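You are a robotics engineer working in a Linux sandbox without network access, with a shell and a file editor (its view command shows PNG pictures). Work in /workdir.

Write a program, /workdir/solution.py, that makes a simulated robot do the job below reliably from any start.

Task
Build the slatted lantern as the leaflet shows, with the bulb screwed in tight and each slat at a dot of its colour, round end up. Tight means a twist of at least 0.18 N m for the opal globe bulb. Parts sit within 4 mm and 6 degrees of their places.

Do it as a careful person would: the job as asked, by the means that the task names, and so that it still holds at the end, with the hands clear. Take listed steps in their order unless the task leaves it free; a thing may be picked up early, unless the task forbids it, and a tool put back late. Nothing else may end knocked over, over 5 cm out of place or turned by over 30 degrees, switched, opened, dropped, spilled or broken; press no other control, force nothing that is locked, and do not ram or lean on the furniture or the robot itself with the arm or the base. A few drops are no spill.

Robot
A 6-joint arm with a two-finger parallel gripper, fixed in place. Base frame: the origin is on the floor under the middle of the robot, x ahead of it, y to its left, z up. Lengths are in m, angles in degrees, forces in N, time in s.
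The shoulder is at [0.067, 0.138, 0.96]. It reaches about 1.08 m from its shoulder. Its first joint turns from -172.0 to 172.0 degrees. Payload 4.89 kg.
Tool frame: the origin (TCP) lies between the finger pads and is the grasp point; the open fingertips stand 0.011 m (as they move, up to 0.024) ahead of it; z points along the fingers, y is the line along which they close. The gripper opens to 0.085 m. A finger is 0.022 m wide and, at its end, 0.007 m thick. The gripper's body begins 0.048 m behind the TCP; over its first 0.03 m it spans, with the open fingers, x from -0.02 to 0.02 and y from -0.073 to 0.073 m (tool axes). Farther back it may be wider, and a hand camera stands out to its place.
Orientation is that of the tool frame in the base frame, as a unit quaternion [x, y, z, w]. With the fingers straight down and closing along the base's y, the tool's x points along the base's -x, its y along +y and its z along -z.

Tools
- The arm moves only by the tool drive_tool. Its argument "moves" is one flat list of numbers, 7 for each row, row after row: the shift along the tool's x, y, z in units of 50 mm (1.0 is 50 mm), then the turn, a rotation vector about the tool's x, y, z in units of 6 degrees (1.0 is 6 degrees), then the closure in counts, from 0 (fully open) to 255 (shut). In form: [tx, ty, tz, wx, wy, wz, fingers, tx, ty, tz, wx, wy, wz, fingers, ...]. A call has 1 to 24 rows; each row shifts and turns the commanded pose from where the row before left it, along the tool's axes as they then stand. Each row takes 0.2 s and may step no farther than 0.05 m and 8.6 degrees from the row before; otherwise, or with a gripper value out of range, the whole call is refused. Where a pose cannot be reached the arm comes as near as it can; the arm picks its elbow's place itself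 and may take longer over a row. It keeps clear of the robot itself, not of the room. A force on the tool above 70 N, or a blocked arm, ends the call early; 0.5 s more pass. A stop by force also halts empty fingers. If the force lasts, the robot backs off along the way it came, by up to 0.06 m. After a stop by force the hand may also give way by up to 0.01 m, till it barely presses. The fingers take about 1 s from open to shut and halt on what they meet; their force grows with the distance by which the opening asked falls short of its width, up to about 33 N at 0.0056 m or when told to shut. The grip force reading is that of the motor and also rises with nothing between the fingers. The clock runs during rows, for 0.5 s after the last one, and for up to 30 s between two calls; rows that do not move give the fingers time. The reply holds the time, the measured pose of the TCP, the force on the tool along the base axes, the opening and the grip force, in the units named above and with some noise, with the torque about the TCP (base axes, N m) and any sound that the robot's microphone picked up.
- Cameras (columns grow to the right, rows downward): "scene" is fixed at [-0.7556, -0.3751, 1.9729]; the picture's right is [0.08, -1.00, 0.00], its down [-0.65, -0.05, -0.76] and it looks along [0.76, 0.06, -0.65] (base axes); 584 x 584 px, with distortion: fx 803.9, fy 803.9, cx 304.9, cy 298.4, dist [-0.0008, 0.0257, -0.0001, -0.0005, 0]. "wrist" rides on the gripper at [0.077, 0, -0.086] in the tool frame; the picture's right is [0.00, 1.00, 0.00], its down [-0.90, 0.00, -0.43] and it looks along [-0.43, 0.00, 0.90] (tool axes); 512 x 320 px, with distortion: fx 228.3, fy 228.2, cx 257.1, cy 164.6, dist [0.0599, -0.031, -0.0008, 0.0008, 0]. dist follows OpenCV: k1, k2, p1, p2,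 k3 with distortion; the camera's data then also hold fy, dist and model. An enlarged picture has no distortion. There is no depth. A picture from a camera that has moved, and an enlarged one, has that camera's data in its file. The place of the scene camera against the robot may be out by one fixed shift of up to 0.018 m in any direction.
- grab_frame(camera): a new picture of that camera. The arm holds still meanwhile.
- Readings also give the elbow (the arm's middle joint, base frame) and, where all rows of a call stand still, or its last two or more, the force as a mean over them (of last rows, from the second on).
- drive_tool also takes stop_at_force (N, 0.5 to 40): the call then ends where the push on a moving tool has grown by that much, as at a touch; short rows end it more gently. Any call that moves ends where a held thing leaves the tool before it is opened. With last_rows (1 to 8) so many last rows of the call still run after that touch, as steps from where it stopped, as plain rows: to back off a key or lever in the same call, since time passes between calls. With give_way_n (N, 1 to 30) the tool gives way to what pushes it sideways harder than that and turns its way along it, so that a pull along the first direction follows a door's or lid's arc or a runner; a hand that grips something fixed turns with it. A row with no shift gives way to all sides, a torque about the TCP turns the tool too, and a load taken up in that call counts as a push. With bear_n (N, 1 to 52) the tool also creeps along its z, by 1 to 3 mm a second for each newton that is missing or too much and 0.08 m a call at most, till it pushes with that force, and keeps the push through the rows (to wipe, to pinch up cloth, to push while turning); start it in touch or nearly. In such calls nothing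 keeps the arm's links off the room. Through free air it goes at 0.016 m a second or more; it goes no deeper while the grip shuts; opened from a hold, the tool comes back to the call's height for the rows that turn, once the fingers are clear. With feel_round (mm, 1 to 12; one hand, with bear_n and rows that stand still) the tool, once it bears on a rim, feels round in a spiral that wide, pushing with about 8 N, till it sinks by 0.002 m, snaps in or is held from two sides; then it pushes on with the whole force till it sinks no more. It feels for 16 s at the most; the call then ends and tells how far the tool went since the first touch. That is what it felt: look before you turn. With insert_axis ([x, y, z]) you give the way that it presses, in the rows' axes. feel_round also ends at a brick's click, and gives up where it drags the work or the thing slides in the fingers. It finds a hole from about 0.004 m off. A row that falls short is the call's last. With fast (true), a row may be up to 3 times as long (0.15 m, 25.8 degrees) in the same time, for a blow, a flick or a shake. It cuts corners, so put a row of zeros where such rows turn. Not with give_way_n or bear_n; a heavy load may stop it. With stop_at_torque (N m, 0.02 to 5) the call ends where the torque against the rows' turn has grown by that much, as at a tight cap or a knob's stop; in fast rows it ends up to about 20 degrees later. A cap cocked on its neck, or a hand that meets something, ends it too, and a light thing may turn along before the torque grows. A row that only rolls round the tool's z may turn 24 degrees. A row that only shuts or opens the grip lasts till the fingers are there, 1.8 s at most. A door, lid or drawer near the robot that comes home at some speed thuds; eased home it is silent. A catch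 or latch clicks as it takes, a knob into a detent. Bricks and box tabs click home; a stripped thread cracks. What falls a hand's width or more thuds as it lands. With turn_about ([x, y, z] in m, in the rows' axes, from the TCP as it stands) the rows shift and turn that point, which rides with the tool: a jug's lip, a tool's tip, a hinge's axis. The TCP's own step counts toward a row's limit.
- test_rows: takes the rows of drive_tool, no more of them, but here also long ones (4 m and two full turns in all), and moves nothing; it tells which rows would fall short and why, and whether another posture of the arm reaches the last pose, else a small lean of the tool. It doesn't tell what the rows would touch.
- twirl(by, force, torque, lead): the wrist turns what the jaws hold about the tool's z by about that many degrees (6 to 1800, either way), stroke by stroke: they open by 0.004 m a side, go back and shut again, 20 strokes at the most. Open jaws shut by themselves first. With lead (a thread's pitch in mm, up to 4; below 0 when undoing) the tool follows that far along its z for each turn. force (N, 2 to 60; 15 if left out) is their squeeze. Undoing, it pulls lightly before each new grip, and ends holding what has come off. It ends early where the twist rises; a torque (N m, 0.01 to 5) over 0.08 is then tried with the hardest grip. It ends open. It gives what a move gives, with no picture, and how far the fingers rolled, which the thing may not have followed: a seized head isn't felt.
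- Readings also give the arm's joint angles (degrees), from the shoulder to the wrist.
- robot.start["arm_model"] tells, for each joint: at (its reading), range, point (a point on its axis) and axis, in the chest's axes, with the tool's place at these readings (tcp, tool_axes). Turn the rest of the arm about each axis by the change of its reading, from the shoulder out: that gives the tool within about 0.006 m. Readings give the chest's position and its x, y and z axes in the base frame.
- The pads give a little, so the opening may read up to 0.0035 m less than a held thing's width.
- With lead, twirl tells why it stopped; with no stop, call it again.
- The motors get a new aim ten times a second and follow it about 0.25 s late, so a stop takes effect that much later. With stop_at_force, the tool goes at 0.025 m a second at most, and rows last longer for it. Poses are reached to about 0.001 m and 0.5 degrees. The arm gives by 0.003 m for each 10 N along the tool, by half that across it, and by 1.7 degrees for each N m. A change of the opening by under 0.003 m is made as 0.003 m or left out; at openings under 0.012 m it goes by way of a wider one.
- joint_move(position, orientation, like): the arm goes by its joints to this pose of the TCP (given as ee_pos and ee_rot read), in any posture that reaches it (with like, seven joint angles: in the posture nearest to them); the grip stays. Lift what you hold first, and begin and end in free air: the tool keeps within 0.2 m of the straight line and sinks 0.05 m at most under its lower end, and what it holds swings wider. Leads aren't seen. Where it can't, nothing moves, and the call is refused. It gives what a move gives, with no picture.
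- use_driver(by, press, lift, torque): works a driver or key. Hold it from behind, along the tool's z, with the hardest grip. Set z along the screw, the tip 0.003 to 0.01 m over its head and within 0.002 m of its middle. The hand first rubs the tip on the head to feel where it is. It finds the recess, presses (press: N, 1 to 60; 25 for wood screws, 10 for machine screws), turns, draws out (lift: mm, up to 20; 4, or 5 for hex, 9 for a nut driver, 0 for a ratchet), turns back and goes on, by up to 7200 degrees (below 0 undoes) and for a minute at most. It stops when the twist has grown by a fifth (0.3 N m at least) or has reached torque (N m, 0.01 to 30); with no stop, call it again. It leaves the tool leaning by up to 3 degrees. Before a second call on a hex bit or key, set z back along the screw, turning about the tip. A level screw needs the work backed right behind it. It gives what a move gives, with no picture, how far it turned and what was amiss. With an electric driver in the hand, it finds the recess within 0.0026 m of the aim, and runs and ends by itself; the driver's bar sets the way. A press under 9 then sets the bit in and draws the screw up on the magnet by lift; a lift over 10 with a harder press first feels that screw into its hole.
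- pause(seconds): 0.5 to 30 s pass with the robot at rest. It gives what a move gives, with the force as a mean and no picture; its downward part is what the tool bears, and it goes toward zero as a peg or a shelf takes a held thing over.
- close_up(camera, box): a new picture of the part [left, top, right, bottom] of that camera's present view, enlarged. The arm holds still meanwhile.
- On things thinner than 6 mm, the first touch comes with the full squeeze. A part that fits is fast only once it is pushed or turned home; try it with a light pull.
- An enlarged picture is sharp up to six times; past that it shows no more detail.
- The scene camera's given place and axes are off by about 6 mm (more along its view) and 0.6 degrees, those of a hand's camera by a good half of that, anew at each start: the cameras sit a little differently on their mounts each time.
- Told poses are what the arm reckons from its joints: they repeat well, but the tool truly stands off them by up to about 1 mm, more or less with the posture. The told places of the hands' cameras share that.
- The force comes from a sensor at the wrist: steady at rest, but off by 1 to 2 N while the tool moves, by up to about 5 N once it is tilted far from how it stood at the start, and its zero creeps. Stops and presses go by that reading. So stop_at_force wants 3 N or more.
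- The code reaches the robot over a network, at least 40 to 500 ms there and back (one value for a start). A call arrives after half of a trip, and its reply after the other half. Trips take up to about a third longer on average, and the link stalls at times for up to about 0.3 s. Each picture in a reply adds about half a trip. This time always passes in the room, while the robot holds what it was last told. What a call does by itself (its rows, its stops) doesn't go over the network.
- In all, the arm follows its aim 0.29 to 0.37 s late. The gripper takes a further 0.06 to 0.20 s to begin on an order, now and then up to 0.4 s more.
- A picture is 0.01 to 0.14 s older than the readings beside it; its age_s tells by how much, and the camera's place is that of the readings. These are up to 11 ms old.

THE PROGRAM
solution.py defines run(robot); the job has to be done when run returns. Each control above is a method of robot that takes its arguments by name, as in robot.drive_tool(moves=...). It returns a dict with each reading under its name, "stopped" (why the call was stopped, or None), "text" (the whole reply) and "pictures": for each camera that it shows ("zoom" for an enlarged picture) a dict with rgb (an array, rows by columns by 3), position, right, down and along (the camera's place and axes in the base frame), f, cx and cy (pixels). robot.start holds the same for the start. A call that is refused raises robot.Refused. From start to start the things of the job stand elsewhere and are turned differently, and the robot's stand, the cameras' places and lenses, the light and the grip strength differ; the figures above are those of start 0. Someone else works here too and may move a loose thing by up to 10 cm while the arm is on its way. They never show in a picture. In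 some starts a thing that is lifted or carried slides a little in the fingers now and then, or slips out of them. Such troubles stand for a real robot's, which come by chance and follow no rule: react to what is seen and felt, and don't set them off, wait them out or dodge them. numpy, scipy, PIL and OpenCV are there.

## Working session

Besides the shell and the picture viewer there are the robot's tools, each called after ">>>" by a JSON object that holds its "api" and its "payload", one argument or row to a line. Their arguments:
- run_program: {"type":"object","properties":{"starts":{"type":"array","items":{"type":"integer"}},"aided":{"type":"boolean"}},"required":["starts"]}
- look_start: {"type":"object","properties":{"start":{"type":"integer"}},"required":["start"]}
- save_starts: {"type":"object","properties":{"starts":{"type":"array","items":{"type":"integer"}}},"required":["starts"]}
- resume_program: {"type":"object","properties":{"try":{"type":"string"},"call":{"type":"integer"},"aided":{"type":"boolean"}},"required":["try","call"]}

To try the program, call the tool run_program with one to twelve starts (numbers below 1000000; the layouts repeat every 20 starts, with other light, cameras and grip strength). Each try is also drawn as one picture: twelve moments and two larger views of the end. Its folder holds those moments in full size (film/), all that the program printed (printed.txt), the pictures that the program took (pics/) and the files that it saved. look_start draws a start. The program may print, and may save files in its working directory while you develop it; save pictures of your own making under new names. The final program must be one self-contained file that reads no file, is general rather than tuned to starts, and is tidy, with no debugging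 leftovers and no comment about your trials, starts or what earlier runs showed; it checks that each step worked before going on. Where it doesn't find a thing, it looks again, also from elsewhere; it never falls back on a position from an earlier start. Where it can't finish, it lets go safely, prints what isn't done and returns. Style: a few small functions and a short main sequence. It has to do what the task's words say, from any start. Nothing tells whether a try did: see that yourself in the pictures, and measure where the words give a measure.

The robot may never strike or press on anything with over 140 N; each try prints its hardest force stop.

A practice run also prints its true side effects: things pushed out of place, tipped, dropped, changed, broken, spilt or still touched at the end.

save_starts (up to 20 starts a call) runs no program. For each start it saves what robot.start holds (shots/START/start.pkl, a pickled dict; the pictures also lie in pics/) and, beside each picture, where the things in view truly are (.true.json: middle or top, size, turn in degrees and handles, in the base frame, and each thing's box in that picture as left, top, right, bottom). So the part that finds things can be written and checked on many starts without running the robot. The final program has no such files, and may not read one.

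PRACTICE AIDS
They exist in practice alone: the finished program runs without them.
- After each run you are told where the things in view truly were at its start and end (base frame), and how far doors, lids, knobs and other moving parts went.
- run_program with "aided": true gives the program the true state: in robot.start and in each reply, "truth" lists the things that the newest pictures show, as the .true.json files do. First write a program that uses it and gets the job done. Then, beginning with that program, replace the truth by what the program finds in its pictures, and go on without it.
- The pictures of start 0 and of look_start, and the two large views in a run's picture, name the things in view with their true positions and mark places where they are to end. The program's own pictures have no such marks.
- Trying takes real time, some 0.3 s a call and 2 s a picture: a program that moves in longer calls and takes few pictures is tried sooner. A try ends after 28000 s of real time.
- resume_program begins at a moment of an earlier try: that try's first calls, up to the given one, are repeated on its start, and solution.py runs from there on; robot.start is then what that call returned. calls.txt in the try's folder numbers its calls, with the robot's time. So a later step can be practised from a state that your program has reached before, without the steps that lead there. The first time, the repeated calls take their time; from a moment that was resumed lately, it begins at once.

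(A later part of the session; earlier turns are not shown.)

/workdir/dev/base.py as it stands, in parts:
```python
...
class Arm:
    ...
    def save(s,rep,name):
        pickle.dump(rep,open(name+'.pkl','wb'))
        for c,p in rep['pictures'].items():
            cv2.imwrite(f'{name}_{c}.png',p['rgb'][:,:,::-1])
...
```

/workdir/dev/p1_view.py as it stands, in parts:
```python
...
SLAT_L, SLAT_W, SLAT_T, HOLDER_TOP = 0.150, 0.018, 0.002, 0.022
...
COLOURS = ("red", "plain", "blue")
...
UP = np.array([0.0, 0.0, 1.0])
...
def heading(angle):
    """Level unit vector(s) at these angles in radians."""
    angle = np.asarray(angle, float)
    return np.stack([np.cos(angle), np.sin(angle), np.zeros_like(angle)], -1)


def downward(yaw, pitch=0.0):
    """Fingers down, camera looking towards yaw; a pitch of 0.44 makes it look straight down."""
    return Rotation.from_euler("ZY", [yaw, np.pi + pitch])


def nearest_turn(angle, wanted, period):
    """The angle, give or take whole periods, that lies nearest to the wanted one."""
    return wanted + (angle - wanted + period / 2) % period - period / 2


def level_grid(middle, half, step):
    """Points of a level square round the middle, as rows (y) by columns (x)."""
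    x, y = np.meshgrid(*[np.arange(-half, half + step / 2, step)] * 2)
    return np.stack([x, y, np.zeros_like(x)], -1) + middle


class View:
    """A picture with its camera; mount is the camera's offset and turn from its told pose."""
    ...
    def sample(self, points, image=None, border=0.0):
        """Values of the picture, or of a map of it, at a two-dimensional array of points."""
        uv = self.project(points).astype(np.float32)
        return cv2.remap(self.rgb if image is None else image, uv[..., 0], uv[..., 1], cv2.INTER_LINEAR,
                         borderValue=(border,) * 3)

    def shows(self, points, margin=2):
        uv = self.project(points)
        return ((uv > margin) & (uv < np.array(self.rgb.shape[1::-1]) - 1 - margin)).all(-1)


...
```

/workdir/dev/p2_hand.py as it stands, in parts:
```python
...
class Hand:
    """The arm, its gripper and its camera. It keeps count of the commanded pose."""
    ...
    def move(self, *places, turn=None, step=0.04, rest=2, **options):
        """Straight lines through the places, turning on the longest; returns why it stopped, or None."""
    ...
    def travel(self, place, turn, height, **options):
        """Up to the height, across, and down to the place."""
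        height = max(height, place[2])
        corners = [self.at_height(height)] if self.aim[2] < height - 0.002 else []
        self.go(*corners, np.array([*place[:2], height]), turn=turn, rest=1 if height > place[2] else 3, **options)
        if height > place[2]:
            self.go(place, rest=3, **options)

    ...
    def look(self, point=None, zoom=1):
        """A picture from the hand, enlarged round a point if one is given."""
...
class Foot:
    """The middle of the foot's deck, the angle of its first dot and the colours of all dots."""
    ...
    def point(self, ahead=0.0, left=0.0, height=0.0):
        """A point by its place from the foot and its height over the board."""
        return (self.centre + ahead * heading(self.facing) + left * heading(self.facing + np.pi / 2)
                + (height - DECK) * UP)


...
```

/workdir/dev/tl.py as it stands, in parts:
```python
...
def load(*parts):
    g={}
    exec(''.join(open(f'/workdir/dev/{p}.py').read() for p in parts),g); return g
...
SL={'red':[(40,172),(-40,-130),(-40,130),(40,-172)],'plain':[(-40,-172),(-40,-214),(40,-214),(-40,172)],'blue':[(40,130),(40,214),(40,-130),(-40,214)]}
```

```bash
cd /workdir; cat dev/p2_hand.py; cat dev/tl.py; cat dev/mont.py; tail -60 solution.py
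```

```text
# ---------------------------------------------------------------- the hand

class Hand:
    """The arm, its gripper and its camera. It keeps count of the commanded pose."""

    def __init__(self, robot):
        self.robot, self.reading = robot, robot.start
        self.aim, self.aim_turn = self.place, self.turn
        self.opening = OPEN
        self.mount = np.zeros(6)

    place = property(lambda self: np.array(self.reading["ee_pos"], float))
    turn = property(lambda self: Rotation.from_quat(self.reading["ee_rot"]))
    width = property(lambda self: self.reading["gripper_width"])
    force = property(lambda self: np.array(self.reading["contact_force"], float))

    def take_reading(self, reading, lost_aim):
        """The arm rests within a small step of its command; a stop moves the command to the arm."""
        self.reading = reading
        if lost_aim:
            self.aim = self.place
            if "row's line" not in (reading["stopped"] or ""):
                self.aim_turn = self.turn
        self.aim = self.place + np.clip(self.aim - self.place, -0.0009, 0.0009)
        lag = np.clip((self.aim_turn * self.turn.inv()).as_rotvec(), -0.0065, 0.0065)
        self.aim_turn = Rotation.from_rotvec(lag) * self.turn

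    def drive(self, rows, **options):
        """Runs rows of shift and turn; returns why they were stopped, or None."""
        closure = float(np.clip(255 * (1 - self.opening / OPEN), 0, 255))
        for first in range(0, len(rows), 24):
            moves = [float(x) for row in rows[first:first + 24] for x in (*row, closure)]
            self.reading = self.robot.drive_tool(moves=moves, **options)
            if self.reading["stopped"]:
                break
        self.take_reading(self.reading, self.reading["stopped"])
        return self.reading["stopped"]

    def move(self, *places, turn=None, step=0.04, rest=2, **options):
        """Straight lines through the places, turning on the longest; returns why it stopped, or None."""
        places = [self.aim, *places]
        lengths = np.linalg.norm(np.diff(places, axis=0), axis=1)
        rows = []
        for leg, length in enumerate(lengths):
            swing = np.zeros(3)
            if turn is not None and leg == lengths.argmax():
                swing = (self.aim_turn.inv() * turn).as_rotvec()
            count = int(max(1, np.ceil(length / step), np.ceil(np.linalg.norm(swing) / np.radians(8))))
            for _ in range(count):
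                shift = self.aim_turn.inv().apply((places[leg + 1] - places[leg]) / count)
                rows.append([*shift / 0.05, *np.degrees(swing / count) / 6])
                self.aim_turn = self.aim_turn * Rotation.from_rotvec(swing / count)
        self.aim = np.array(places[-1], float)
        return self.drive(rows + [[0] * 6] * rest, **options)

    def go(self, *places, **options):
        """A move through free air, which has to arrive."""
        stopped = self.move(*places, **options)
        if stopped or np.linalg.norm(self.place - places[-1]) > 0.004:
            raise Trouble(f"the hand did not arrive ({stopped})")

    def feel(self, place, force, step=0.002):
        """Creeps towards a place; tells whether it touched something on the way."""
        return bool(self.move(place, step=step, rest=0, stop_at_force=force))

    def at_height(self, z):
        return np.array([*self.aim[:2], z])

    def travel(self, place, turn, height, **options):
        """Up to the height, across, and down to the place."""
        height = max(height, place[2])
        corners = [self.at_height(height)] if self.aim[2] < height - 0.002 else []
        self.go(*corners, np.array([*place[:2], height]), turn=turn, rest=1 if height > place[2] else 3, **options)
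        if height > place[2]:
            self.go(place, rest=3, **options)

    def grip(self, opening):
        self.opening = opening
        self.drive([[0] * 6])
        return self.width

    def look(self, point=None, zoom=1):
        """A picture from the hand, enlarged round a point if one is given."""
        if point is None:
            return View(self.robot.grab_frame(camera="wrist")["pictures"]["wrist"], self.mount)
        whole = dict(self.robot.start["pictures"]["wrist"], position=self.place + self.turn.apply(LENS))
        whole.update(zip(("right", "down", "along"), self.turn.apply(LENS_AXES)))
        return enlarge(self.robot, "wrist", View(whole, self.mount), point, zoom).remount(self.mount)


def enlarge(robot, camera, whole, point, zoom):
    size = np.array(whole.rgb.shape[1::-1])
    half = size / zoom / 2
    middle = np.clip(whole.project(point), half, size - half)
    box = [float(x) for x in (*(middle - half), *(middle + half))]
    return View(robot.close_up(camera=camera, box=box)["pictures"]["zoom"])


# ---------------------------------------------------------------- finding the foot

class Foot:
    """The middle of the foot's deck, the angle of its first dot and the colours of all dots."""

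    def __init__(self, centre, angle):
        self.centre, self.angle = centre, angle
        self.colours, self.facing = None, np.arctan2(centre[1], centre[0])

    board = property(lambda self: self.centre[2] - DECK)

    def point(self, ahead=0.0, left=0.0, height=0.0):
        """A point by its place from the foot and its height over the board."""
        return (self.centre + ahead * heading(self.facing) + left * heading(self.facing + np.pi / 2)
                + (height - DECK) * UP)


def spot_foot(hand):
    """A rough place of the foot: from the scene camera, else from the hand's camera sweeping round."""
    for _ in range(2):
        view = View(hand.robot.grab_frame(camera="scene")["pictures"]["scene"])
        middle = view.place + view.axes[:, 2] * (0.8 - view.place[2]) / view.axes[2, 2]
        score, centre, angle = search_ring(view, middle, 0.5, np.arange(0.6, 1.0, 0.03), 0.002)
        if score > 0.4:
            yield Foot(centre, angle)
        for yaw in np.radians([-40, 0, 40, 0, -40, -80]):
            place = 0.5 * heading(yaw) + 1.2 * UP
            hand.travel(place, downward(yaw), place[2])
            middle = 0.6 * heading(yaw) + 0.8 * UP
            score, centre, angle = search_ring(hand.look(), middle, 0.35, np.arange(0.6, 1.0, 0.015), 0.002)
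            if score > 0.4:
                yield Foot(centre, angle)


def sight_dots(hand, foot, zoom, slack, depth=0.0):
    """Looks at the ring of dots from where the hand is; returns the view, pixels and their quality."""
    view = hand.look(foot.centre, zoom)
    heights = foot.centre[2] + np.arange(-depth, depth + 1e-6, 0.005)
    score, centre, angle = search_ring(view, foot.centre, slack, heights, 0.001)
    pixels, good = measure_dots(view, centre, nearest_turn(angle, foot.angle, np.pi / 6))
    if score < 0.3 or good.sum() < 6:
        raise Trouble("the foot's dots are not to be seen")
    return view, pixels, good


def adjust(hand, foot, sights, with_mount):
    """Fits the foot's pose, and if asked the camera's mount, to the dots that were sighted."""
    def misfit(p):
        mount = p[4:] if with_mount else hand.mount
        return np.concatenate([(view.remount(mount).project(ring_points(p[:3], p[3])) - pixels)[good].ravel()
                               for view, pixels, good in sights] + [p[4:] / 0.02])

    guess = np.r_[foot.centre, foot.angle, hand.mount if with_mount else []]
    fit = least_squares(misfit, guess, loss="soft_l1", f_scale=0.5, x_scale=0.001)
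    if np.median(np.abs(fit.fun)) > 1.0:
        raise Trouble("the views of the foot do not agree")
    foot.centre, foot.angle = fit.x[:3], fit.x[3]
    if with_mount:
        hand.mount = fit.x[4:]


def read_dots(foot, sights):
    """The four bluest dots are blue, the four reddest red, the others plain."""
    patches = ring_points(foot.centre, foot.angle)[:, None] + 0.0015 * heading(np.arange(6))
    log = np.median([np.log(view.sample(patches).mean(1) + 5) for view, _, _ in sights], axis=0)
    colours = np.array(["plain"] * 12)
    colours[np.argsort(log[:, 0] - log[:, 1])[-4:]] = "red"
    colours[np.argsort(log[:, 2] - log[:, 0])[-4:]] = "blue"
    return list(colours)


def measure_foot(hand, foot):
    """Measures the foot, and with it the hand camera, from several sides."""
    hand.travel(foot.point(height=0.34), downward(foot.facing), foot.board + 0.34)
    adjust(hand, foot, [sight_dots(hand, foot, 2, 0.07, 0.08)], False)
    sights = []
    for yaw, pitch in ((0, -0.26), (0, 0.44), (-1.6, 0), (0, 0), (1.6, 0)):
        turn = downward(foot.facing + yaw, pitch)
        hand.go(foot.centre - turn.apply([0, 0, 0.19]), turn=turn, rest=4)
        sights.append(sight_dots(hand, foot, 2.6, 0.015, 0.01))
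    adjust(hand, foot, sights, True)
    foot.colours = read_dots(foot, sights)
    foot.facing = nearest_turn(foot.angle + foot.colours.index("red") * np.pi / 6, foot.facing, np.pi / 2)


def find_foot(hand):
    for foot in spot_foot(hand):
        try:
            measure_foot(hand, foot)
            return foot
        except Trouble as trouble:
            print("looking for the foot again:", trouble)
    raise Trouble("the lantern's foot was not found")
import sys,pickle,json,time,glob
sys.path.insert(0,'/workdir/dev')
import numpy as np
np.set_printoptions(precision=2,suppress=True,linewidth=200)
def load(*parts):
    g={}
    exec(''.join(open(f'/workdir/dev/{p}.py').read() for p in parts),g); return g
U=np.array([1,-1,0])/2**.5; V=np.array([1,1,0])/2**.5
SL={'red':[(40,172),(-40,-130),(-40,130),(40,-172)],'plain':[(-40,-172),(-40,-214),(40,-214),(-40,172)],'blue':[(40,130),(40,214),(40,-130),(-40,214)]}
import sys
from PIL import Image
# usage: mont.py cols scale files...
cols=int(sys.argv[1]); sc=float(sys.argv[2]); ims=[Image.open(f).convert('RGB') for f in sys.argv[3:]]
ims=[i.resize((int(i.width*sc),int(i.height*sc)),Image.BICUBIC) for i in ims]
w=max(i.width for i in ims); h=max(i.height for i in ims)
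W=Image.new('RGB',(w*cols,h*((len(ims)+cols-1)//cols)))
for k,i in enumerate(ims): W.paste(i,((k%cols)*w,(k//cols)*h))
W.save('/tmp/m.png')
    def misfit(p):
        mount = p[4:] if with_mount else hand.mount
        return np.concatenate([(view.remount(mount).project(ring_points(p[:3], p[3])) - pixels)[good].ravel()
                               for view, pixels, good in sights] + [p[4:] / 0.02])

    guess = np.r_[foot.centre, foot.angle, hand.mount if with_mount else []]
    fit = least_squares(misfit, guess, loss="soft_l1", f_scale=0.5, x_scale=0.001)
    if np.median(np.abs(fit.fun)) > 1.0:
        raise Trouble("the views of the foot do not agree")
    foot.centre, foot.angle = fit.x[:3], fit.x[3]
    if with_mount:
        hand.mount = fit.x[4:]


def read_dots(foot, sights):
    """The four bluest dots are blue, the four reddest red, the others plain."""
    patches = ring_points(foot.centre, foot.angle)[:, None] + 0.0015 * heading(np.arange(6))
    log = np.median([np.log(view.sample(patches).mean(1) + 5) for view, _, _ in sights], axis=0)
    colours = np.array(["plain"] * 12)
    colours[np.argsort(log[:, 0] - log[:, 1])[-4:]] = "red"
    colours[np.argsort(log[:, 2] - log[:, 0])[-4:]] = "blue"
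    return list(colours)


def measure_foot(hand, foot):
    """Measures the foot, and with it the hand camera, from several sides."""
    hand.travel(foot.point(height=0.34), downward(foot.facing), foot.board + 0.34)
    adjust(hand, foot, [sight_dots(hand, foot, 2, 0.07, 0.08)], False)
    sights = []
    for yaw, pitch in ((0, -0.26), (0, 0.44), (-1.6, 0), (0, 0), (1.6, 0)):
        turn = downward(foot.facing + yaw, pitch)
        hand.go(foot.centre - turn.apply([0, 0, 0.19]), turn=turn, rest=4)
        sights.append(sight_dots(hand, foot, 2.6, 0.015, 0.01))
    adjust(hand, foot, sights, True)
    foot.colours = read_dots(foot, sights)
    foot.facing = nearest_turn(foot.angle + foot.colours.index("red") * np.pi / 6, foot.facing, np.pi / 2)


def find_foot(hand):
    for foot in spot_foot(hand):
        try:
            measure_foot(hand, foot)
            return foot
        except Trouble as trouble:
            print("looking for the foot again:", trouble)
    raise Trouble("the lantern's foot was not found")
import pickle
def run(robot):
    hand=Hand(robot); foot=find_foot(hand)
    print(np.round(foot.centre*1e3,1),round(np.degrees(foot.facing),2),''.join(c[0] for c in foot.colours),np.round(hand.mount[:3]*1e3,2),np.round(np.degrees(hand.mount[3:]),2))
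    D=dict(foot=(foot.centre,foot.angle,foot.facing),mount=hand.mount,pics={},ee={})
    def keep(n,v): D['pics'][n]=v.picture; D['ee'][n]=(hand.place,hand.turn.as_quat())
    R=downward(foot.facing)
    for v in (0.32,0.18,0.04,-0.04,-0.18,-0.32):
        hand.travel(foot.point(-0.065,v,0.30),R,foot.board+0.3); keep(v,hand.look())
    for n,u,v,h,z in (('tube',-0.09,-0.3105,0.1,2),('lid',0.055,-0.304,0.022,2),('bulb',-0.03,0.304,0.047,3)):
        p=foot.point(u,v,h)
        hand.travel(foot.point(u+0.06,v,0.25),R,foot.board+0.25); keep(n+'0',hand.look(p,2.5))
        hand.travel(foot.point(u,v,h+0.07),R,foot.board+0.25); keep(n+'1',hand.look(p,z))
    pickle.dump(D,open('survey.pkl','wb'))
```

View /workdir/start0/pics/000_scene.png

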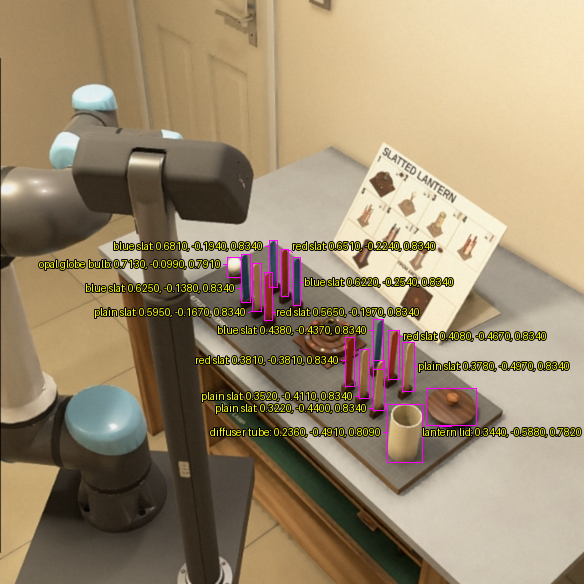

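```bash
cd /workdir; cat > /tmp/a.py <<'E'
import sys; sys.path.insert(0,'/workdir/dev')
from tl import *
from PIL import Image
D=pickle.load(open('runs/012_start0/survey.pkl','rb'))
fs=[]
for k,p in D['pics'].items():
    f=f'/tmp/s_{k}.png'; Image.fromarray(p['rgb']).save(f); fs.append(f)
import os
os.system('python dev/mont.py 3 1 '+' '.join(fs))
print(D['foot'],D['mount'])
E
python /tmp/a.py
```

```text
(array([ 0.52, -0.34,  0.79]), np.float64(0.25685018887235944), np.float64(-0.7903473623242384)) [-0.    0.    0.    0.01  0.    0.  ]
```

View /tmp/m.png

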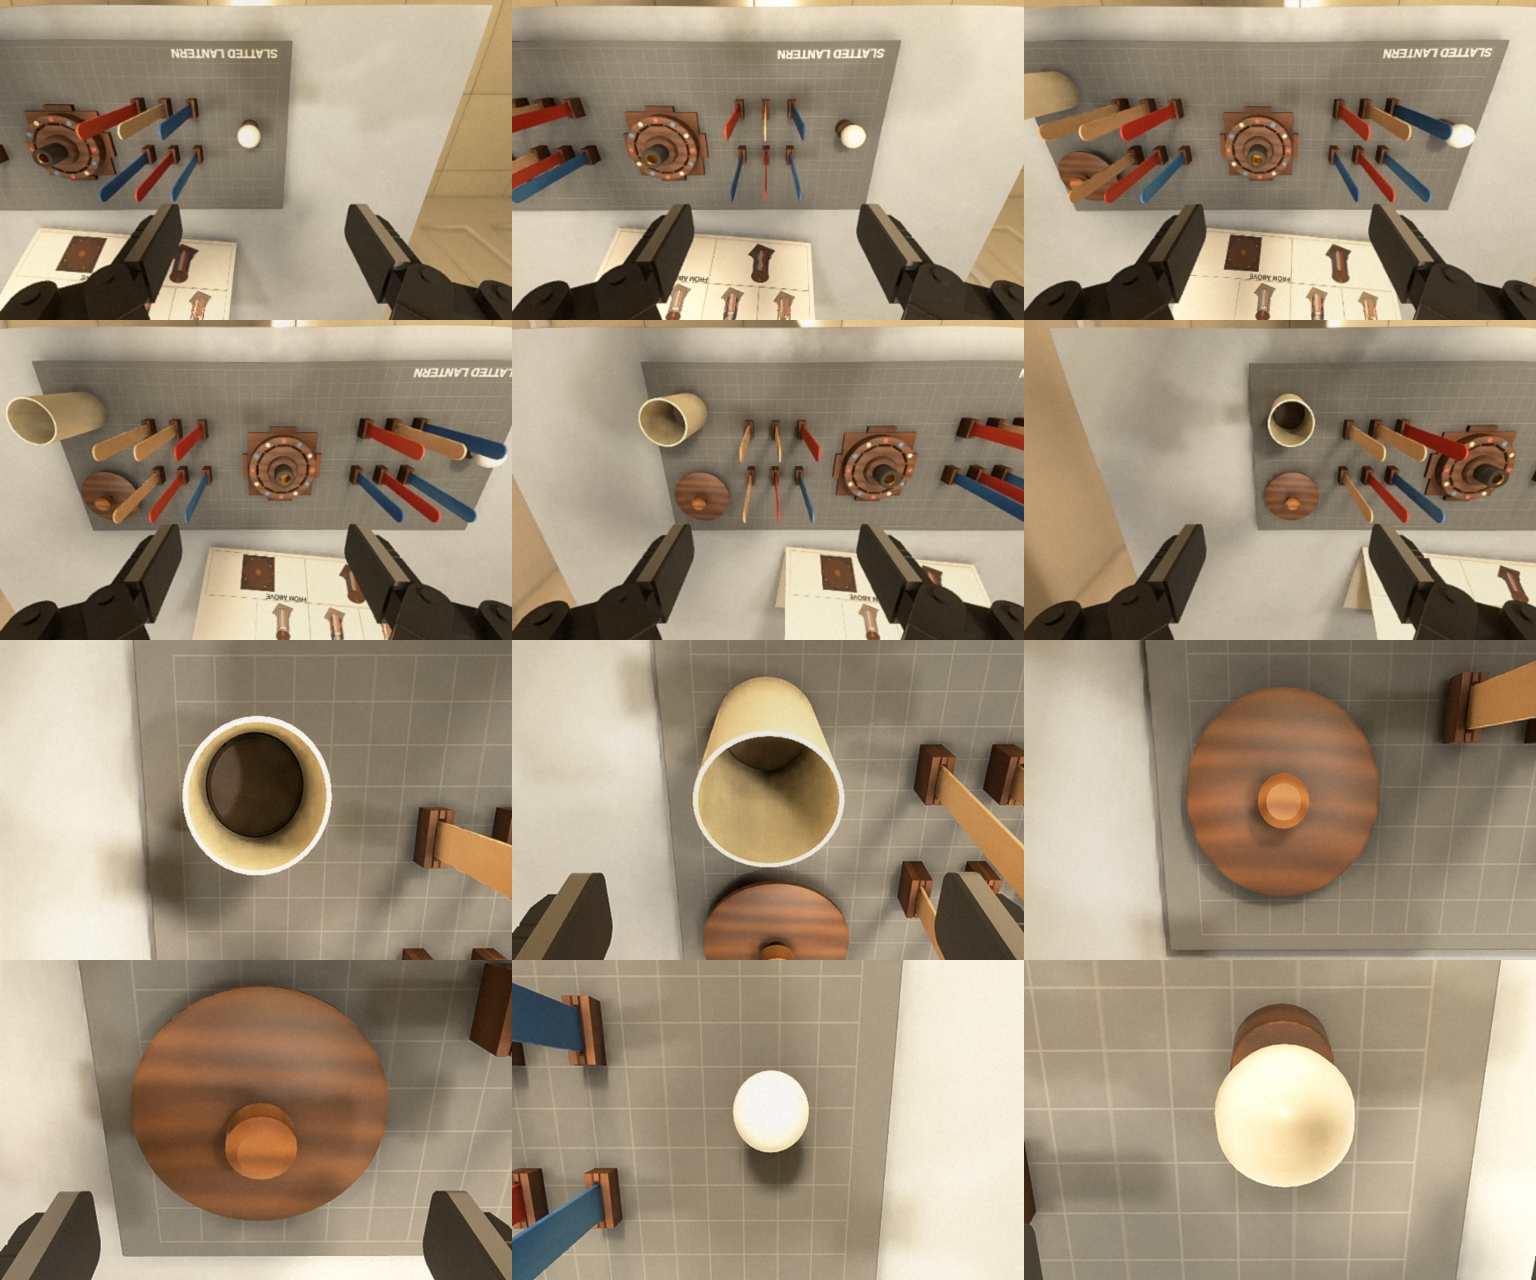

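```bash
cd /workdir; cat > dev/p3_find.py <<'E'


# ---------------------------------------------------------------- finding the loose parts

def tints(view):
    """Maps of redness, yellowness and lightness against the picture's prevailing grey."""
    log = np.log(cv2.GaussianBlur(view.rgb, (0, 0), 0.6) + 8)
    tint = np.dstack([log[..., 0] - log[..., 1], log[..., 1] - log[..., 2], log[..., 2]])
    return tint - np.median(tint[:200], axis=(0, 1)).astype(np.float32)


def slat_colours(view):
    """How much each pixel looks like a red, a plain and a blue slat."""
    red, yellow, _ = np.moveaxis(tints(view), -1, 0)
    hue = np.degrees(np.arctan2(yellow, red))
    off = np.abs((hue[..., None] - np.array([10, 68, -140]) + 180) % 360 - 180)
    strength = np.hypot(red, yellow)[..., None] / np.array([0.5, 0.25, 0.25])
    return (np.clip((np.array([34, 28, 60]) - off) / 8, 0, 1) * np.clip(2 * strength - 1, 0, 1)).astype(np.float32)


def survey(hand, foot, ahead=-0.065):
    """Pictures from along the whole board."""
    views = []
    lefts = np.array([0.32, 0.18, 0.04, -0.04, -0.18, -0.32])
    for left in lefts * np.sign((hand.place - foot.centre) @ heading(foot.facing + np.pi / 2) or 1):
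        hand.travel(foot.point(ahead, left, 0.3), downward(foot.facing), foot.board + 0.3)
        views.append(hand.look())
    return views


def slat_face(middle, yaw, grow=0.0):
    """Points along the two long edges and the round end of a standing slat, moved out by grow."""
    radius = SLAT_W / 2 + grow
    arc = np.linspace(0, np.pi, 13)
    across = np.r_[[radius] * 12, radius * np.cos(arc), [-radius] * 12]
    drop = np.linspace(0.08, 0.007, 12)
    up = np.r_[-drop, radius * np.sin(arc), -drop[::-1]] - SLAT_W / 2
    return middle + across[:, None] * heading(yaw) + up[:, None] * UP


def standing_slats(views, foot):
    """The slats that stand in holders, as (colour, top, yaw)."""
    maps = [slat_colours(view) for view in views]
    grid = level_grid(foot.point(), 0.42, 0.002)
    total, count = 0, 0
    for view, colours in zip(views, maps):
        wide = cv2.dilate(colours, np.ones((2, 2)))
        seen = view.shows(grid + SLAT_L * UP)[..., None]
        total += seen * np.mean([view.sample(grid + h * UP, wide) for h in np.linspace(0.07, 0.145, 7)], axis=0)
        count += seen
    score = cv2.GaussianBlur(total / np.maximum(count, 3), (0, 0), 0.7)
    return score, grid
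E
cat > /tmp/a.py <<'E'
from tl import *
g=load('p1_view','p2_hand','p3_find'); globals().update(g)
from PIL import Image
fs=[]
for s in (0,3,6,8,16):
    D=pickle.load(open(f'runs/012_start{s}/survey.pkl','rb'))
    foot=Foot(D['foot'][0],D['foot'][1]); foot.facing=D['foot'][2]
    views=[View(D['pics'][k],D['mount']) for k in (0.32,0.18,0.04,-0.04,-0.18,-0.32)]
    t=time.time(); sc,grid=standing_slats(views,foot); print(time.time()-t,sc.max((0,1)))
    Image.fromarray((np.clip(sc,0,1)*255).astype(np.uint8)[60:360,60:360]).resize((512,512)).save(f'/tmp/c{s}.png')
    Image.fromarray((slat_colours(views[2])*255).astype(np.uint8)).save(f'/tmp/d{s}.png')
    fs+= [f'/tmp/c{s}.png',f'/tmp/d{s}.png']
import os; os.system('python dev/mont.py 4 0.8 '+' '.join(fs))
E
PYTHONPATH=dev python /tmp/a.py
```

```text
Traceback (most recent call last):
  File "/tmp/a.py", line 2, in <module>
    g=load('p1_view','p2_hand','p3_find'); globals().update(g)
  File "/workdir/dev/tl.py", line 7, in load
    exec(''.join(open(f'/workdir/dev/{p}.py').read() for p in parts),g); return g
    ~~~~^^^^^^^^^^^^^^^^^^^^^^^^^^^^^^^^^^^^^^^^^^^^^^^^^^^^^^^^^^^^^^^
  File "<string>", line 2, in <module>
ModuleNotFoundError: No module named 'cv2'
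```

View /tmp/m.png

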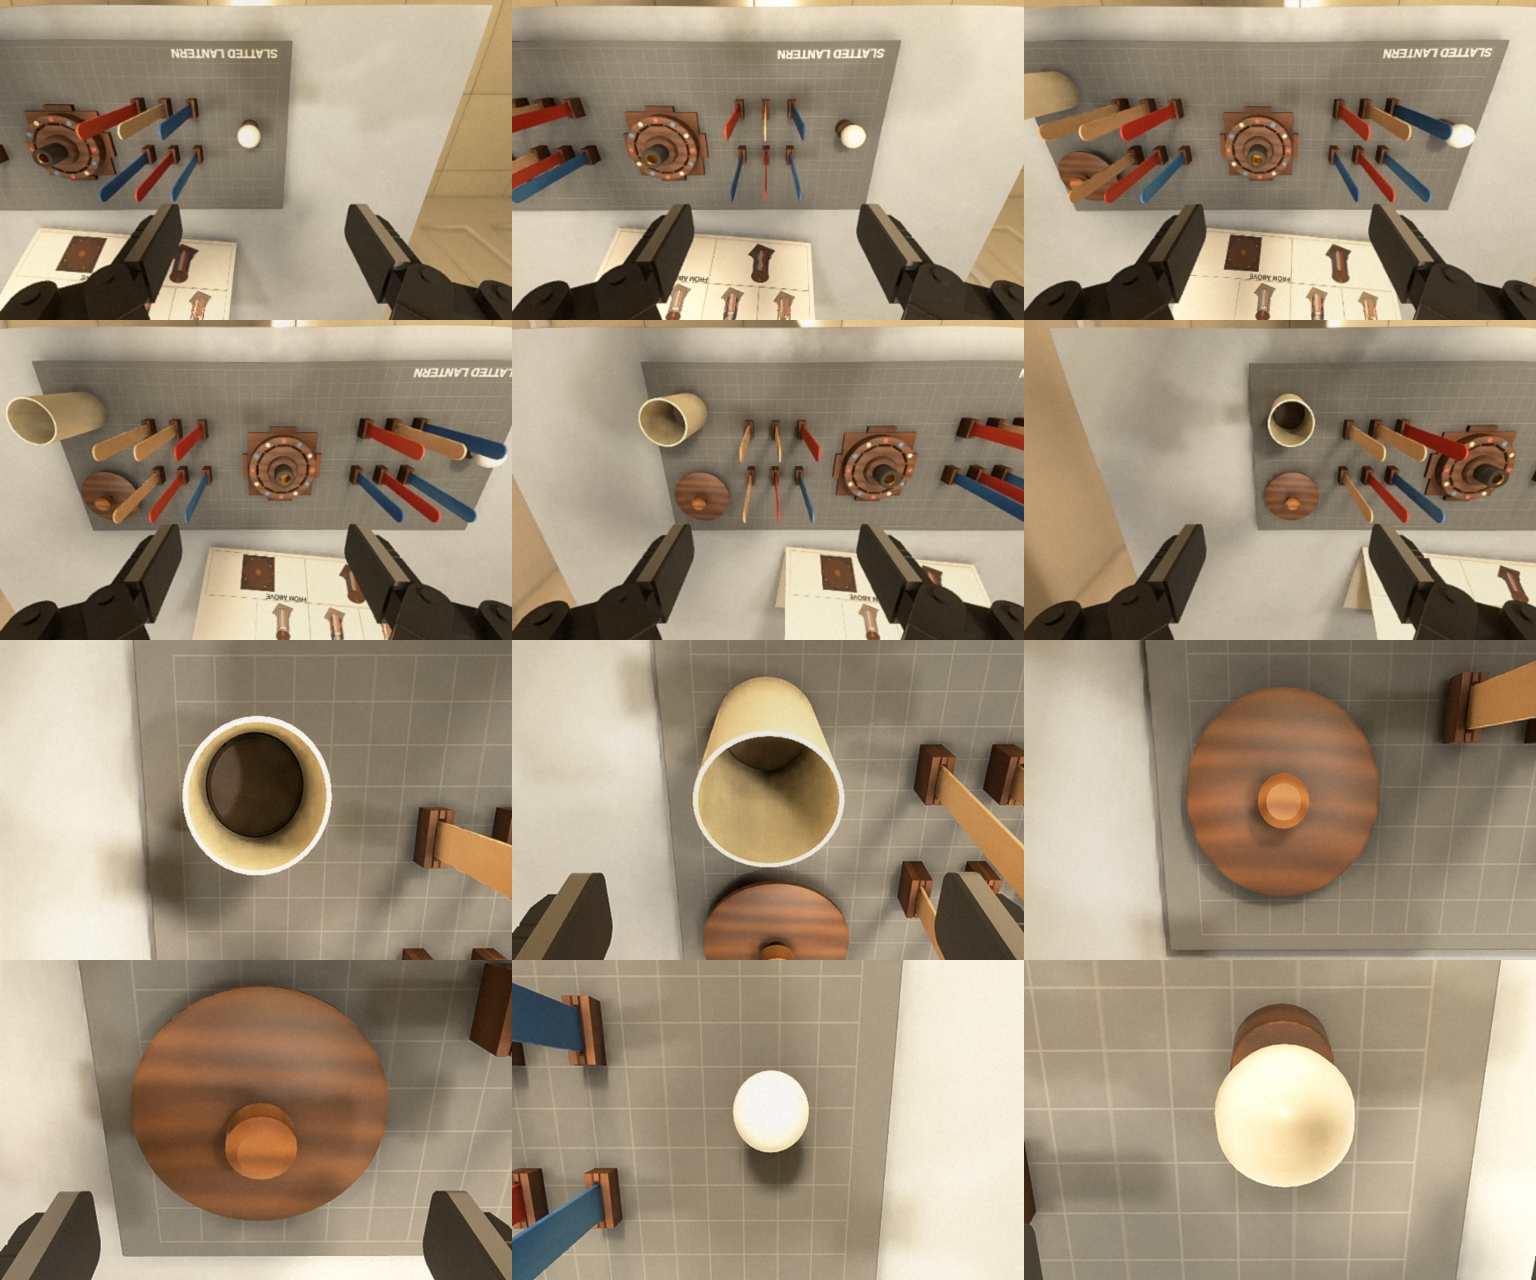

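```bash
cd /workdir; echo $PYTHONPATH; cat > /tmp/py <<'E'
#!/bin/bash
PYTHONPATH=$PYTHONPATH:/workdir/dev exec python "$@"
E
chmod +x /tmp/py; /tmp/py /tmp/a.py
```

```text
0.9539287090301514 [1.   0.99 1.  ]
0.7769958972930908 [1.   0.99 1.  ]
0.7745182514190674 [1.   0.99 1.  ]
0.818342924118042 [1.   0.99 1.  ]
0.8446757793426514 [1.   0.99 1.  ]
```

View /tmp/m.png

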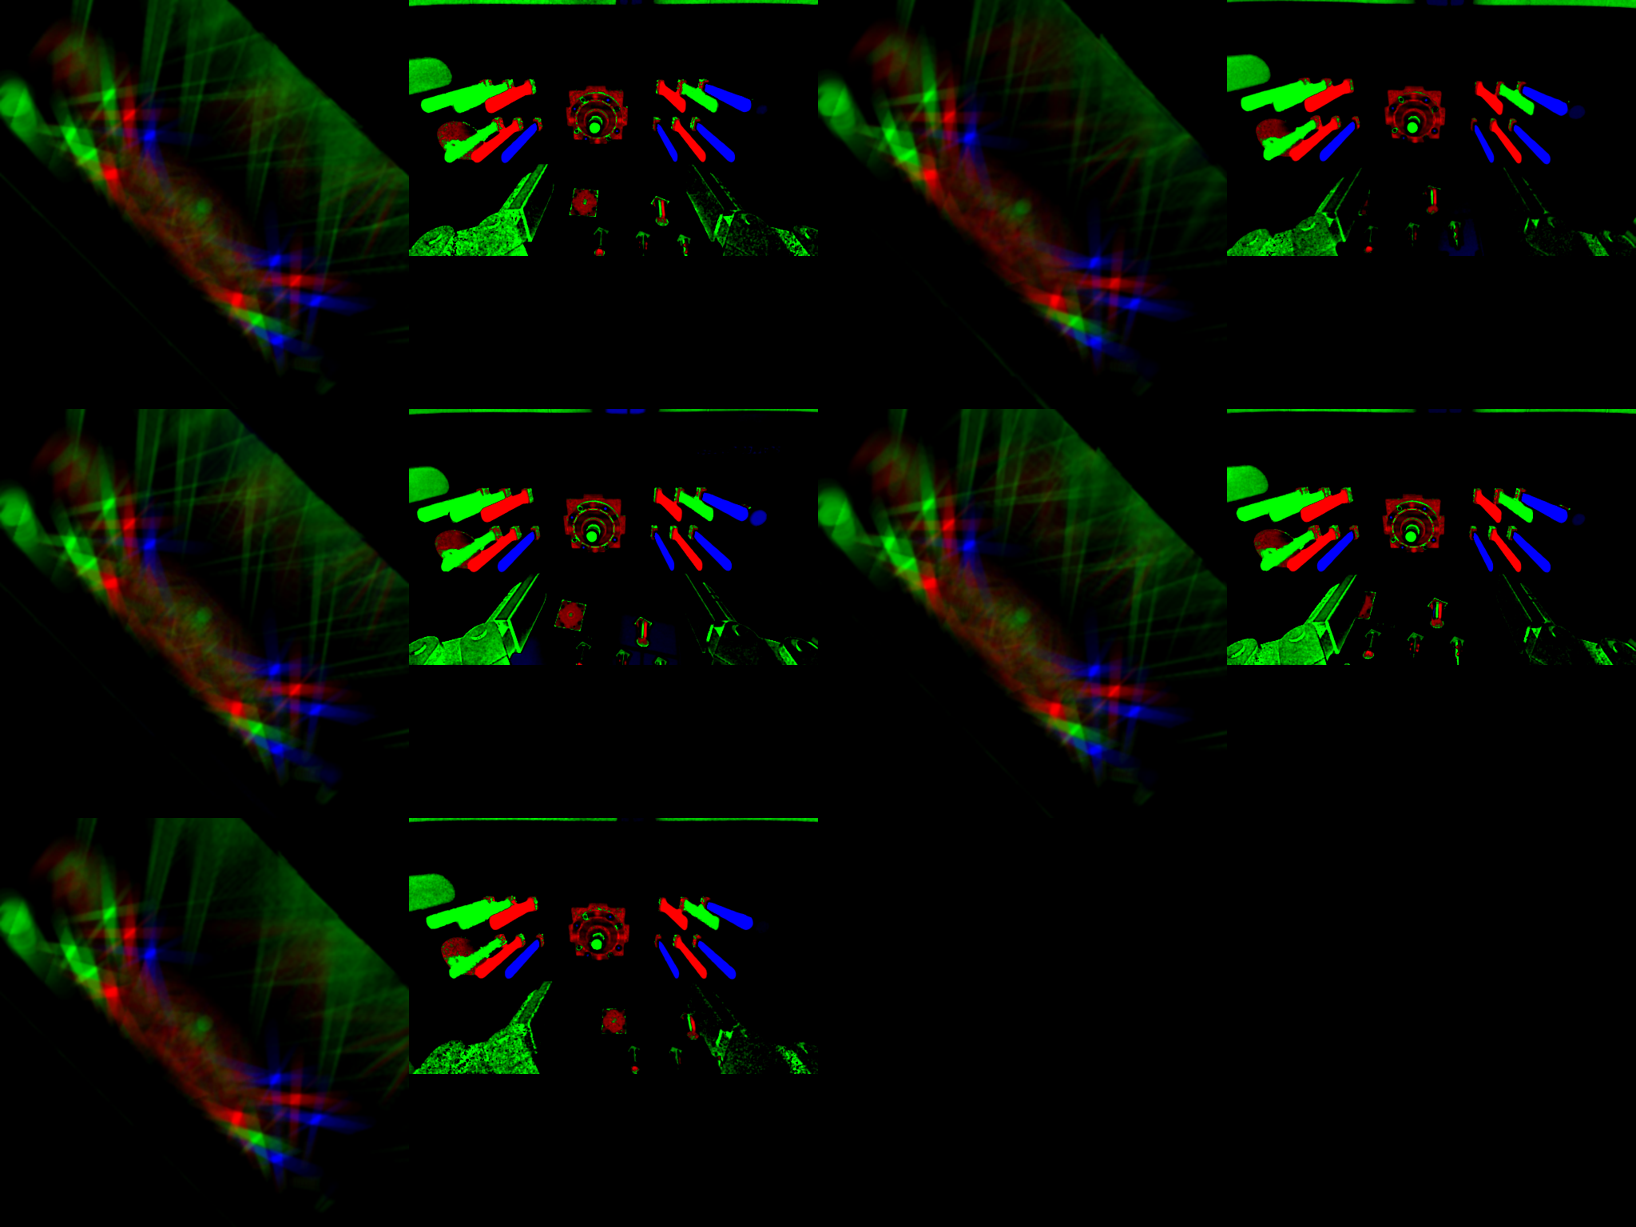

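```bash
cd /workdir; python - <<'E'
s=open('dev/p3_find.py').read()
i=s.index('def slat_face')
s=s[:i]+'''def slat_outline(top, yaw, grow):
    """Points along the upper edges and the round end of a standing slat, moved outwards by grow."""
    radius = SLAT_W / 2 + grow
    arc, drop = np.linspace(0, np.pi, 15), np.linspace(0.05, 0.004, 12)
    across = radius * np.r_[np.ones(12), np.cos(arc), -np.ones(12)]
    up = np.r_[-drop, radius * np.sin(arc), -drop[::-1]] - SLAT_W / 2
    return top + across[:, None] * heading(yaw) + up[:, None] * UP


def fit_outline(views, maps, top, yaws):
    """Moves and turns a slat until its outline runs along the colour's edge in all views."""
    def contrast(p):
        points = np.array([slat_outline(top + [p[0] / 1e3, p[1] / 1e3, 0], p[2] / 10, grow) for grow in (-0.0015, 0.002)])
        return -np.mean([np.subtract(*view.sample(points, image)) for view, image in zip(views, maps)])

    fits = [minimize(contrast, [0, 0, 10 * yaw], method="Nelder-Mead",
                     options=dict(initial_simplex=[0, 0, 10 * yaw] + 2 * np.eye(4, 3), xatol=0.05)) for yaw in yaws]
    best = min(fits, key=lambda fit: fit.fun)
    return -best.fun, top + [best.x[0] / 1e3, best.x[1] / 1e3, 0], best.x[2] / 10


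def standing_slats(views, foot):
    """The slats that stand in their holders, as (colour, top, yaw)."""
    maps = [slat_colours(view) for view in views]
    grid = level_grid(foot.point(height=SLAT_L), 0.42, 0.002)
    score, count = 1, 0
    for view, colours in zip(views, maps):
        wide = cv2.dilate(colours, np.ones((3, 3)))
        seen = view.shows(grid, 8)[..., None]
        below = np.mean([view.sample(grid - depth * UP, wide) for depth in (0.003, 0.012, 0.024)], axis=0)
        score, count = np.minimum(score, np.where(seen, below, 1)), count + seen
    score = cv2.GaussianBlur(score * (count >= 3), (0, 0), 1.5)
    slats = []
    for row, column, kind in np.argwhere((score > 0.3) & (score == ndimage.maximum_filter(score, (15, 15, 1)))):
        near = [(view, np.ascontiguousarray(colours[..., kind])) for view, colours in zip(views, maps) if view.shows(grid[row, column], 8)]
        contrast, top, yaw = fit_outline(*zip(*near), grid[row, column], foot.facing + np.array([0, np.pi / 2]))
        slats.append((COLOURS[kind], top, nearest_turn(yaw, foot.facing, np.pi), contrast, score[row, column, kind]))
    return slats, score
'''
open('dev/p3_find.py','w').write(s)
E
cat > /tmp/a.py <<'E'
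from tl import *
g=load('p1_view','p2_hand','p3_find'); globals().update(g)
from PIL import Image
fs=[]
for s in (0,3,6,8,16):
    D=pickle.load(open(f'runs/012_start{s}/survey.pkl','rb'))
    foot=Foot(D['foot'][0],D['foot'][1]); foot.facing=D['foot'][2]
    views=[View(D['pics'][k],D['mount']) for k in (0.32,0.18,0.04,-0.04,-0.18,-0.32)]
    t=time.time(); sl,sc=standing_slats(views,foot); print(s,time.time()-t)
    for c,top,yaw,con,scr in sl:
        uv=np.array([(top-foot.centre)@U*1e3+25,(top-foot.centre)@V*1e3])
        e=min((uv-q for q in SL[c]),key=np.linalg.norm)
        print('  ',c,uv.round(0),e,round(np.degrees(yaw)+45,1),round(con,2),round(scr,2))
    Image.fromarray((np.clip(sc,0,1)*255).astype(np.uint8)[60:360,60:360]).resize((512,512)).save(f'/tmp/c{s}.png')
    fs+= [f'/tmp/c{s}.png']
import os; os.system('python dev/mont.py 3 0.6 '+' '.join(fs))
E
/tmp/py /tmp/a.py
```

```text
0 1.2506084442138672
   plain [  38. -214.] [-1.93  0.15] 10.8 0.56 0.75
   red [  39. -173.] [-0.62 -1.16] 2.0 0.58 0.7
   plain [ -71. -258.] [-31.28 -43.59] -85.1 0.06 0.37
   plain [ -41. -214.] [-0.57 -0.16] 4.9 0.71 0.75
   blue [  40. -131.] [-0.17 -1.  ] 5.5 0.66 0.85
   plain [ -40. -171.] [0.39 0.63] -11.8 0.57 0.71
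   red [ -41. -131.] [-0.88 -0.71] 0.9 0.65 0.9
   red [-16. -27.] [ 23.97 102.6 ] -18.2 0.1 0.32
   blue [ 39. 129.] [-0.75 -0.83] -0.8 0.65 0.83
   red [ 40. 171.] [-0.44 -0.7 ] -2.0 0.62 0.57
   red [-40. 130.] [-0.28  0.11] 1.0 0.64 0.85
   blue [ 41. 215.] [0.79 0.55] -6.4 0.67 0.83
   plain [-40. 172.] [0.39 0.5 ] -0.2 0.59 0.33
   blue [-40. 214.] [-0.24  0.36] -1.5 0.74 0.86
3 1.3230206966400146
   plain [  44. -214.] [3.77 0.19] 44.7 0.37 0.7
   red [  39. -168.] [-0.84  3.71] 2.7 0.47 0.64
   plain [ -37. -214.] [ 3.2  -0.35] 9.1 0.57 0.76
   blue [  38. -126.] [-1.74  3.89] 6.2 0.52 0.82
   plain [ -48. -172.] [-8.35 -0.35] -9.6 0.22 0.75
   red [ -40. -128.] [-0.02  1.59] 2.1 0.53 0.87
   red [-16.  26.] [  24.2  -104.24] -7.6 0.1 0.32
   blue [ 40. 134.] [-0.41  3.82] -2.6 0.52 0.83
   red [ 39. 176.] [-1.45  3.92] -0.2 0.56 0.41
   red [-42. 131.] [-2.    1.42] 1.0 0.51 0.84
   blue [ 37. 218.] [-2.75  3.79] 1.5 0.61 0.8
   blue [-43. 216.] [-2.66  1.98] -14.0 0.56 0.82
6 1.1662704944610596
   plain [  38. -214.] [-2.31  0.35] 10.5 0.57 0.74
   red [  38. -172.] [-1.9  -0.14] 11.1 0.54 0.63
   plain [ -79. -255.] [-38.8  -40.99] 6.6 0.08 0.35
   plain [ -41. -213.] [-1.35  0.69] 6.6 0.71 0.73
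   blue [  40. -131.] [-0.22 -1.04] 4.9 0.63 0.83
   plain [ -40. -172.] [-0.11  0.33] -9.1 0.53 0.61
   red [ -41. -131.] [-1.04 -0.63] -0.3 0.64 0.89
   blue [ 39. 129.] [-1.18 -1.36] -1.5 0.62 0.84
   plain [-24.  94.] [ 16.42 -78.46] 82.4 0.15 0.31
   red [ 41. 172.] [0.55 0.03] -9.7 0.58 0.68
   red [-40. 130.] [-0.47 -0.2 ] 1.2 0.65 0.85
   blue [ 40. 213.] [-0.15 -1.34] 0.6 0.63 0.82
   plain [-40. 172.] [0.15 0.15] -1.6 0.61 0.57
   blue [-40. 215.] [0.08 0.51] -2.8 0.67 0.84
8 1.1227669715881348
   plain [  42. -214.] [1.7  0.34] 11.7 0.57 0.74
   red [  41. -172.] [0.79 0.46] 10.9 0.57 0.64
   plain [ -71. -259.] [-31.28 -45.43] -69.2 0.09 0.4
   plain [ -39. -214.] [0.93 0.27] 7.1 0.74 0.76
   blue [  39. -128.] [-0.77  2.19] 3.3 0.62 0.84
   plain [ -40. -171.] [0.13 0.94] 3.1 0.5 0.62
   red [ -39. -130.] [ 0.54 -0.5 ] 7.6 0.61 0.89
   blue [ 40. 132.] [-0.34  2.32] -2.6 0.62 0.85
   red [ 39. 174.] [-0.8   2.11] -1.3 0.64 0.6
   red [-41. 131.] [-1.09  1.5 ] 0.7 0.66 0.84
   blue [ 39. 216.] [-1.41  2.18] 0.3 0.64 0.83
   plain [-41. 173.] [-0.52  1.39] 4.1 0.66 0.44
   blue [-41. 216.] [-1.18  2.06] 3.3 0.75 0.85
16 1.0950980186462402
   plain [  40. -214.] [-0.43  0.09] 10.7 0.51 0.75
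   plain [ -76. -300.] [-36.21 -85.86] -56.9 0.15 0.42
   red [  40. -172.] [-0.48 -0.03] 1.6 0.59 0.62
   plain [ -40. -214.] [-0.   -0.23] 6.5 0.72 0.74
   blue [  40. -130.] [-0.36  0.1 ] 4.7 0.66 0.84
   plain [ -40. -171.] [0.18 0.65] -9.5 0.59 0.76
   red [ -41. -130.] [-0.68 -0.32] 2.1 0.64 0.9
   red [-22. -29.] [ 17.72 101.32] 79.5 0.09 0.31
   blue [ 39. 130.] [-0.96  0.01] -0.4 0.67 0.81
   red [-41. 131.] [-1.02  0.63] 0.1 0.62 0.82
   blue [ 39. 214.] [-0.69  0.14] -2.3 0.68 0.85
   plain [-40. 173.] [-0.49  0.69] 5.2 0.6 0.3
   blue [-41. 214.] [-0.56  0.28] -0.1 0.78 0.86
```

```bash
cd /workdir; df -h . | tail -1; tail -8 runs/012_start15/calls.txt | cut -c1-260; tail -12 runs/012_start15/printed.txt | cut -c1-250; cat > /tmp/b.py <<'E'
from tl import *
for s in range(20):
    f=glob.glob(f'shots/{s}/pics/*scene*.true.json')[0]
    T=json.load(open(f)); T=T if isinstance(T,list) else T.get('things',T)
    st=pickle.load(open(f'shots/{s}/start.pkl','rb'))
    ft=[t for t in T if 'foot' in t['name']]
    if s==0: print(T[0]); print({k:v for k,v in st.items() if k not in('pictures','text')})
    if ft:
        c=np.array(ft[0].get('centre',ft[0].get('middle'))); print(s,c,round(c@U,3),round(c@V,3),np.array(st['arm_model']['joints'][0]['point']) if 'joints' in st['arm_model'] else '')
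E
/tmp/py /tmp/b.py | cut -c1-1500
```

```text
/dev/vda        252G  1.7G   80G   2% /
1 0.2 s grab_frame
2 3.5 s drive_tool
3 3.7 s close_up
4 6.9 s drive_tool
5 7.1 s close_up
6 9.4 s drive_tool
7 10.5 s drive_tool
  File "solution.py", line 333, in find_foot
    for foot in spot_foot(hand):
                ~~~~~~~~~^^^^^^
  File "solution.py", line 274, in spot_foot
    hand.travel(place, downward(yaw), place[2])
    ~~~~~~~~~~~^^^^^^^^^^^^^^^^^^^^^^^^^^^^^^^^
  File "solution.py", line 221, in travel
    self.go(*corners, np.array([*place[:2], height]), turn=turn, rest=1 if height > place[2] else 3, **options)
    ~~~~~~~^^^^^^^^^^^^^^^^^^^^^^^^^^^^^^^^^^^^^^^^^^^^^^^^^^^^^^^^^^^^^^^^^^^^^^^^^^^^^^^^^^^^^^^^^^^^^^^^^^^^
  File "solution.py", line 208, in go
    raise Trouble(f"the hand did not arrive ({stopped})")
<run_path>.Trouble: the hand did not arrive (None)
{'name': 'diffuser tube', 'centre': [0.236, -0.491, 0.809], 'size': [0.056, 0.056, 0.1], 'yaw': -135.0, 'tilt': 0, 'foot_top_z': [0.759, 0.859], 'box': [387, 404, 422, 462]}
{'stopped': None, 'time_s': 0.0, 'ee_pos': [0.5502, 0.1091, 1.0212], 'ee_rot': [0.001, 1.0, 0.0, 0.001], 'contact_force': [0.0, 0.0, 0.0], 'moment': [0.0, 0.0, 0.0], 'gripper_width': 0.0853, 'grip_force': 0.0, 'joint angles': [-2.9, 1.5, 0.0, 106.6, 108.2, 90.0, -2.8], 'elbow': [0.0711, 0.0061, 1.385], 'chest position': [0.0001, 0.0, 0.9599], 'chest axes': [[1.0, -0.0002, 0.0], [0.0002, 1.0, 0.0], [0.0, 0.0, 1.0]], 'arm_model': {'at': [-2.9, 1.45, 0.0, 106.64, 108.16, 90.03, -2.84], 'range': [[-170.0, 170.0], [-95.0, 112.0], [0.0, 0.0], [2.0, 164.0], [-66.0, 273.0], [-170.0, 170.0], [-175.0, 175.0]], 'point': [[0.06, 0.0, 0.0], [0.067, 0.1378, 0.0], [0.067, 0.1378, 0.0], [0.0711, 0.0064, 0.4249], [0.4433, -0.0124, 0.3031], [0.4497, 0.1144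, 0.3031], [0.5497, 0.1093, 0.2032]], 'axis': [[0.0, 0.0, 1.0], [0.0506, 0.9987, 0.0], [0.0, 0.0, 0.0], [0.0506, 0.9987, 0.0], [-0.0506, -0.9987, 0.0], [-0.9987, 0.0506, -0.0011], [0.0011, -0.0007, -1.0]], 'slides': [False, False, False, False, False, False, False], 'tcp': [0.5498, 0.1092, 0.0612], 'tool_axes': [[-1.0, 0.0012, -0.0011], [0.0012, 1.0, -0.0007], [0.0011, -0.0007, -1.0]]}}
1 [ 0.59 -0.41  0.79] 0.704 0.13 
2 [ 0.55 -0.3   0.79] 0.604 0.18 
4 [ 0.48 -0.37  0.79] 0.605 0.08 
5 [ 0.62 -0.44  0.79] 0.754 0.13 
7 [ 0.55 -0.3   0.79] 0.604 0.18 
9 [ 0.66 -0.26  0.79] 0.653 0.28 
10 [ 0.55 -0.37  0.79] 0.654 0.129 
11 [ 0.59 -0.34  0.79] 0.654 0.18 
12 [ 0.48 -0.3   0.79] 0.554 0.13 
14 [ 0.55 -0.44  0.79] 0.704 0.08 
15 [ 0.7  -0.3   0.79] 0.704 0.28 
16 [ 0.52 -0.34  0.79] 0.604 0.13 
18 [ 0.66 -0.26  0.79] 0.653 0.28 
19 [ 0.52 -0.34  0.79] 0.604 0.13 
```

```bash
cd /workdir; cat dev/p1_view.py dev/p2_hand.py > solution.py; cat >> solution.py <<'E'
def run(robot):
    h=Hand(robot)
    print(h.move(np.array([0.95,0.0,1.15]),turn=downward(0)), h.reading['text'][:700]); print(h.place,h.aim)
    p=h.place
    print(h.move(p+[-0.1,0,0],turn=downward(0)), h.reading['text'][:300]); print(h.place-p)
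E
```

```text
(no output)
```

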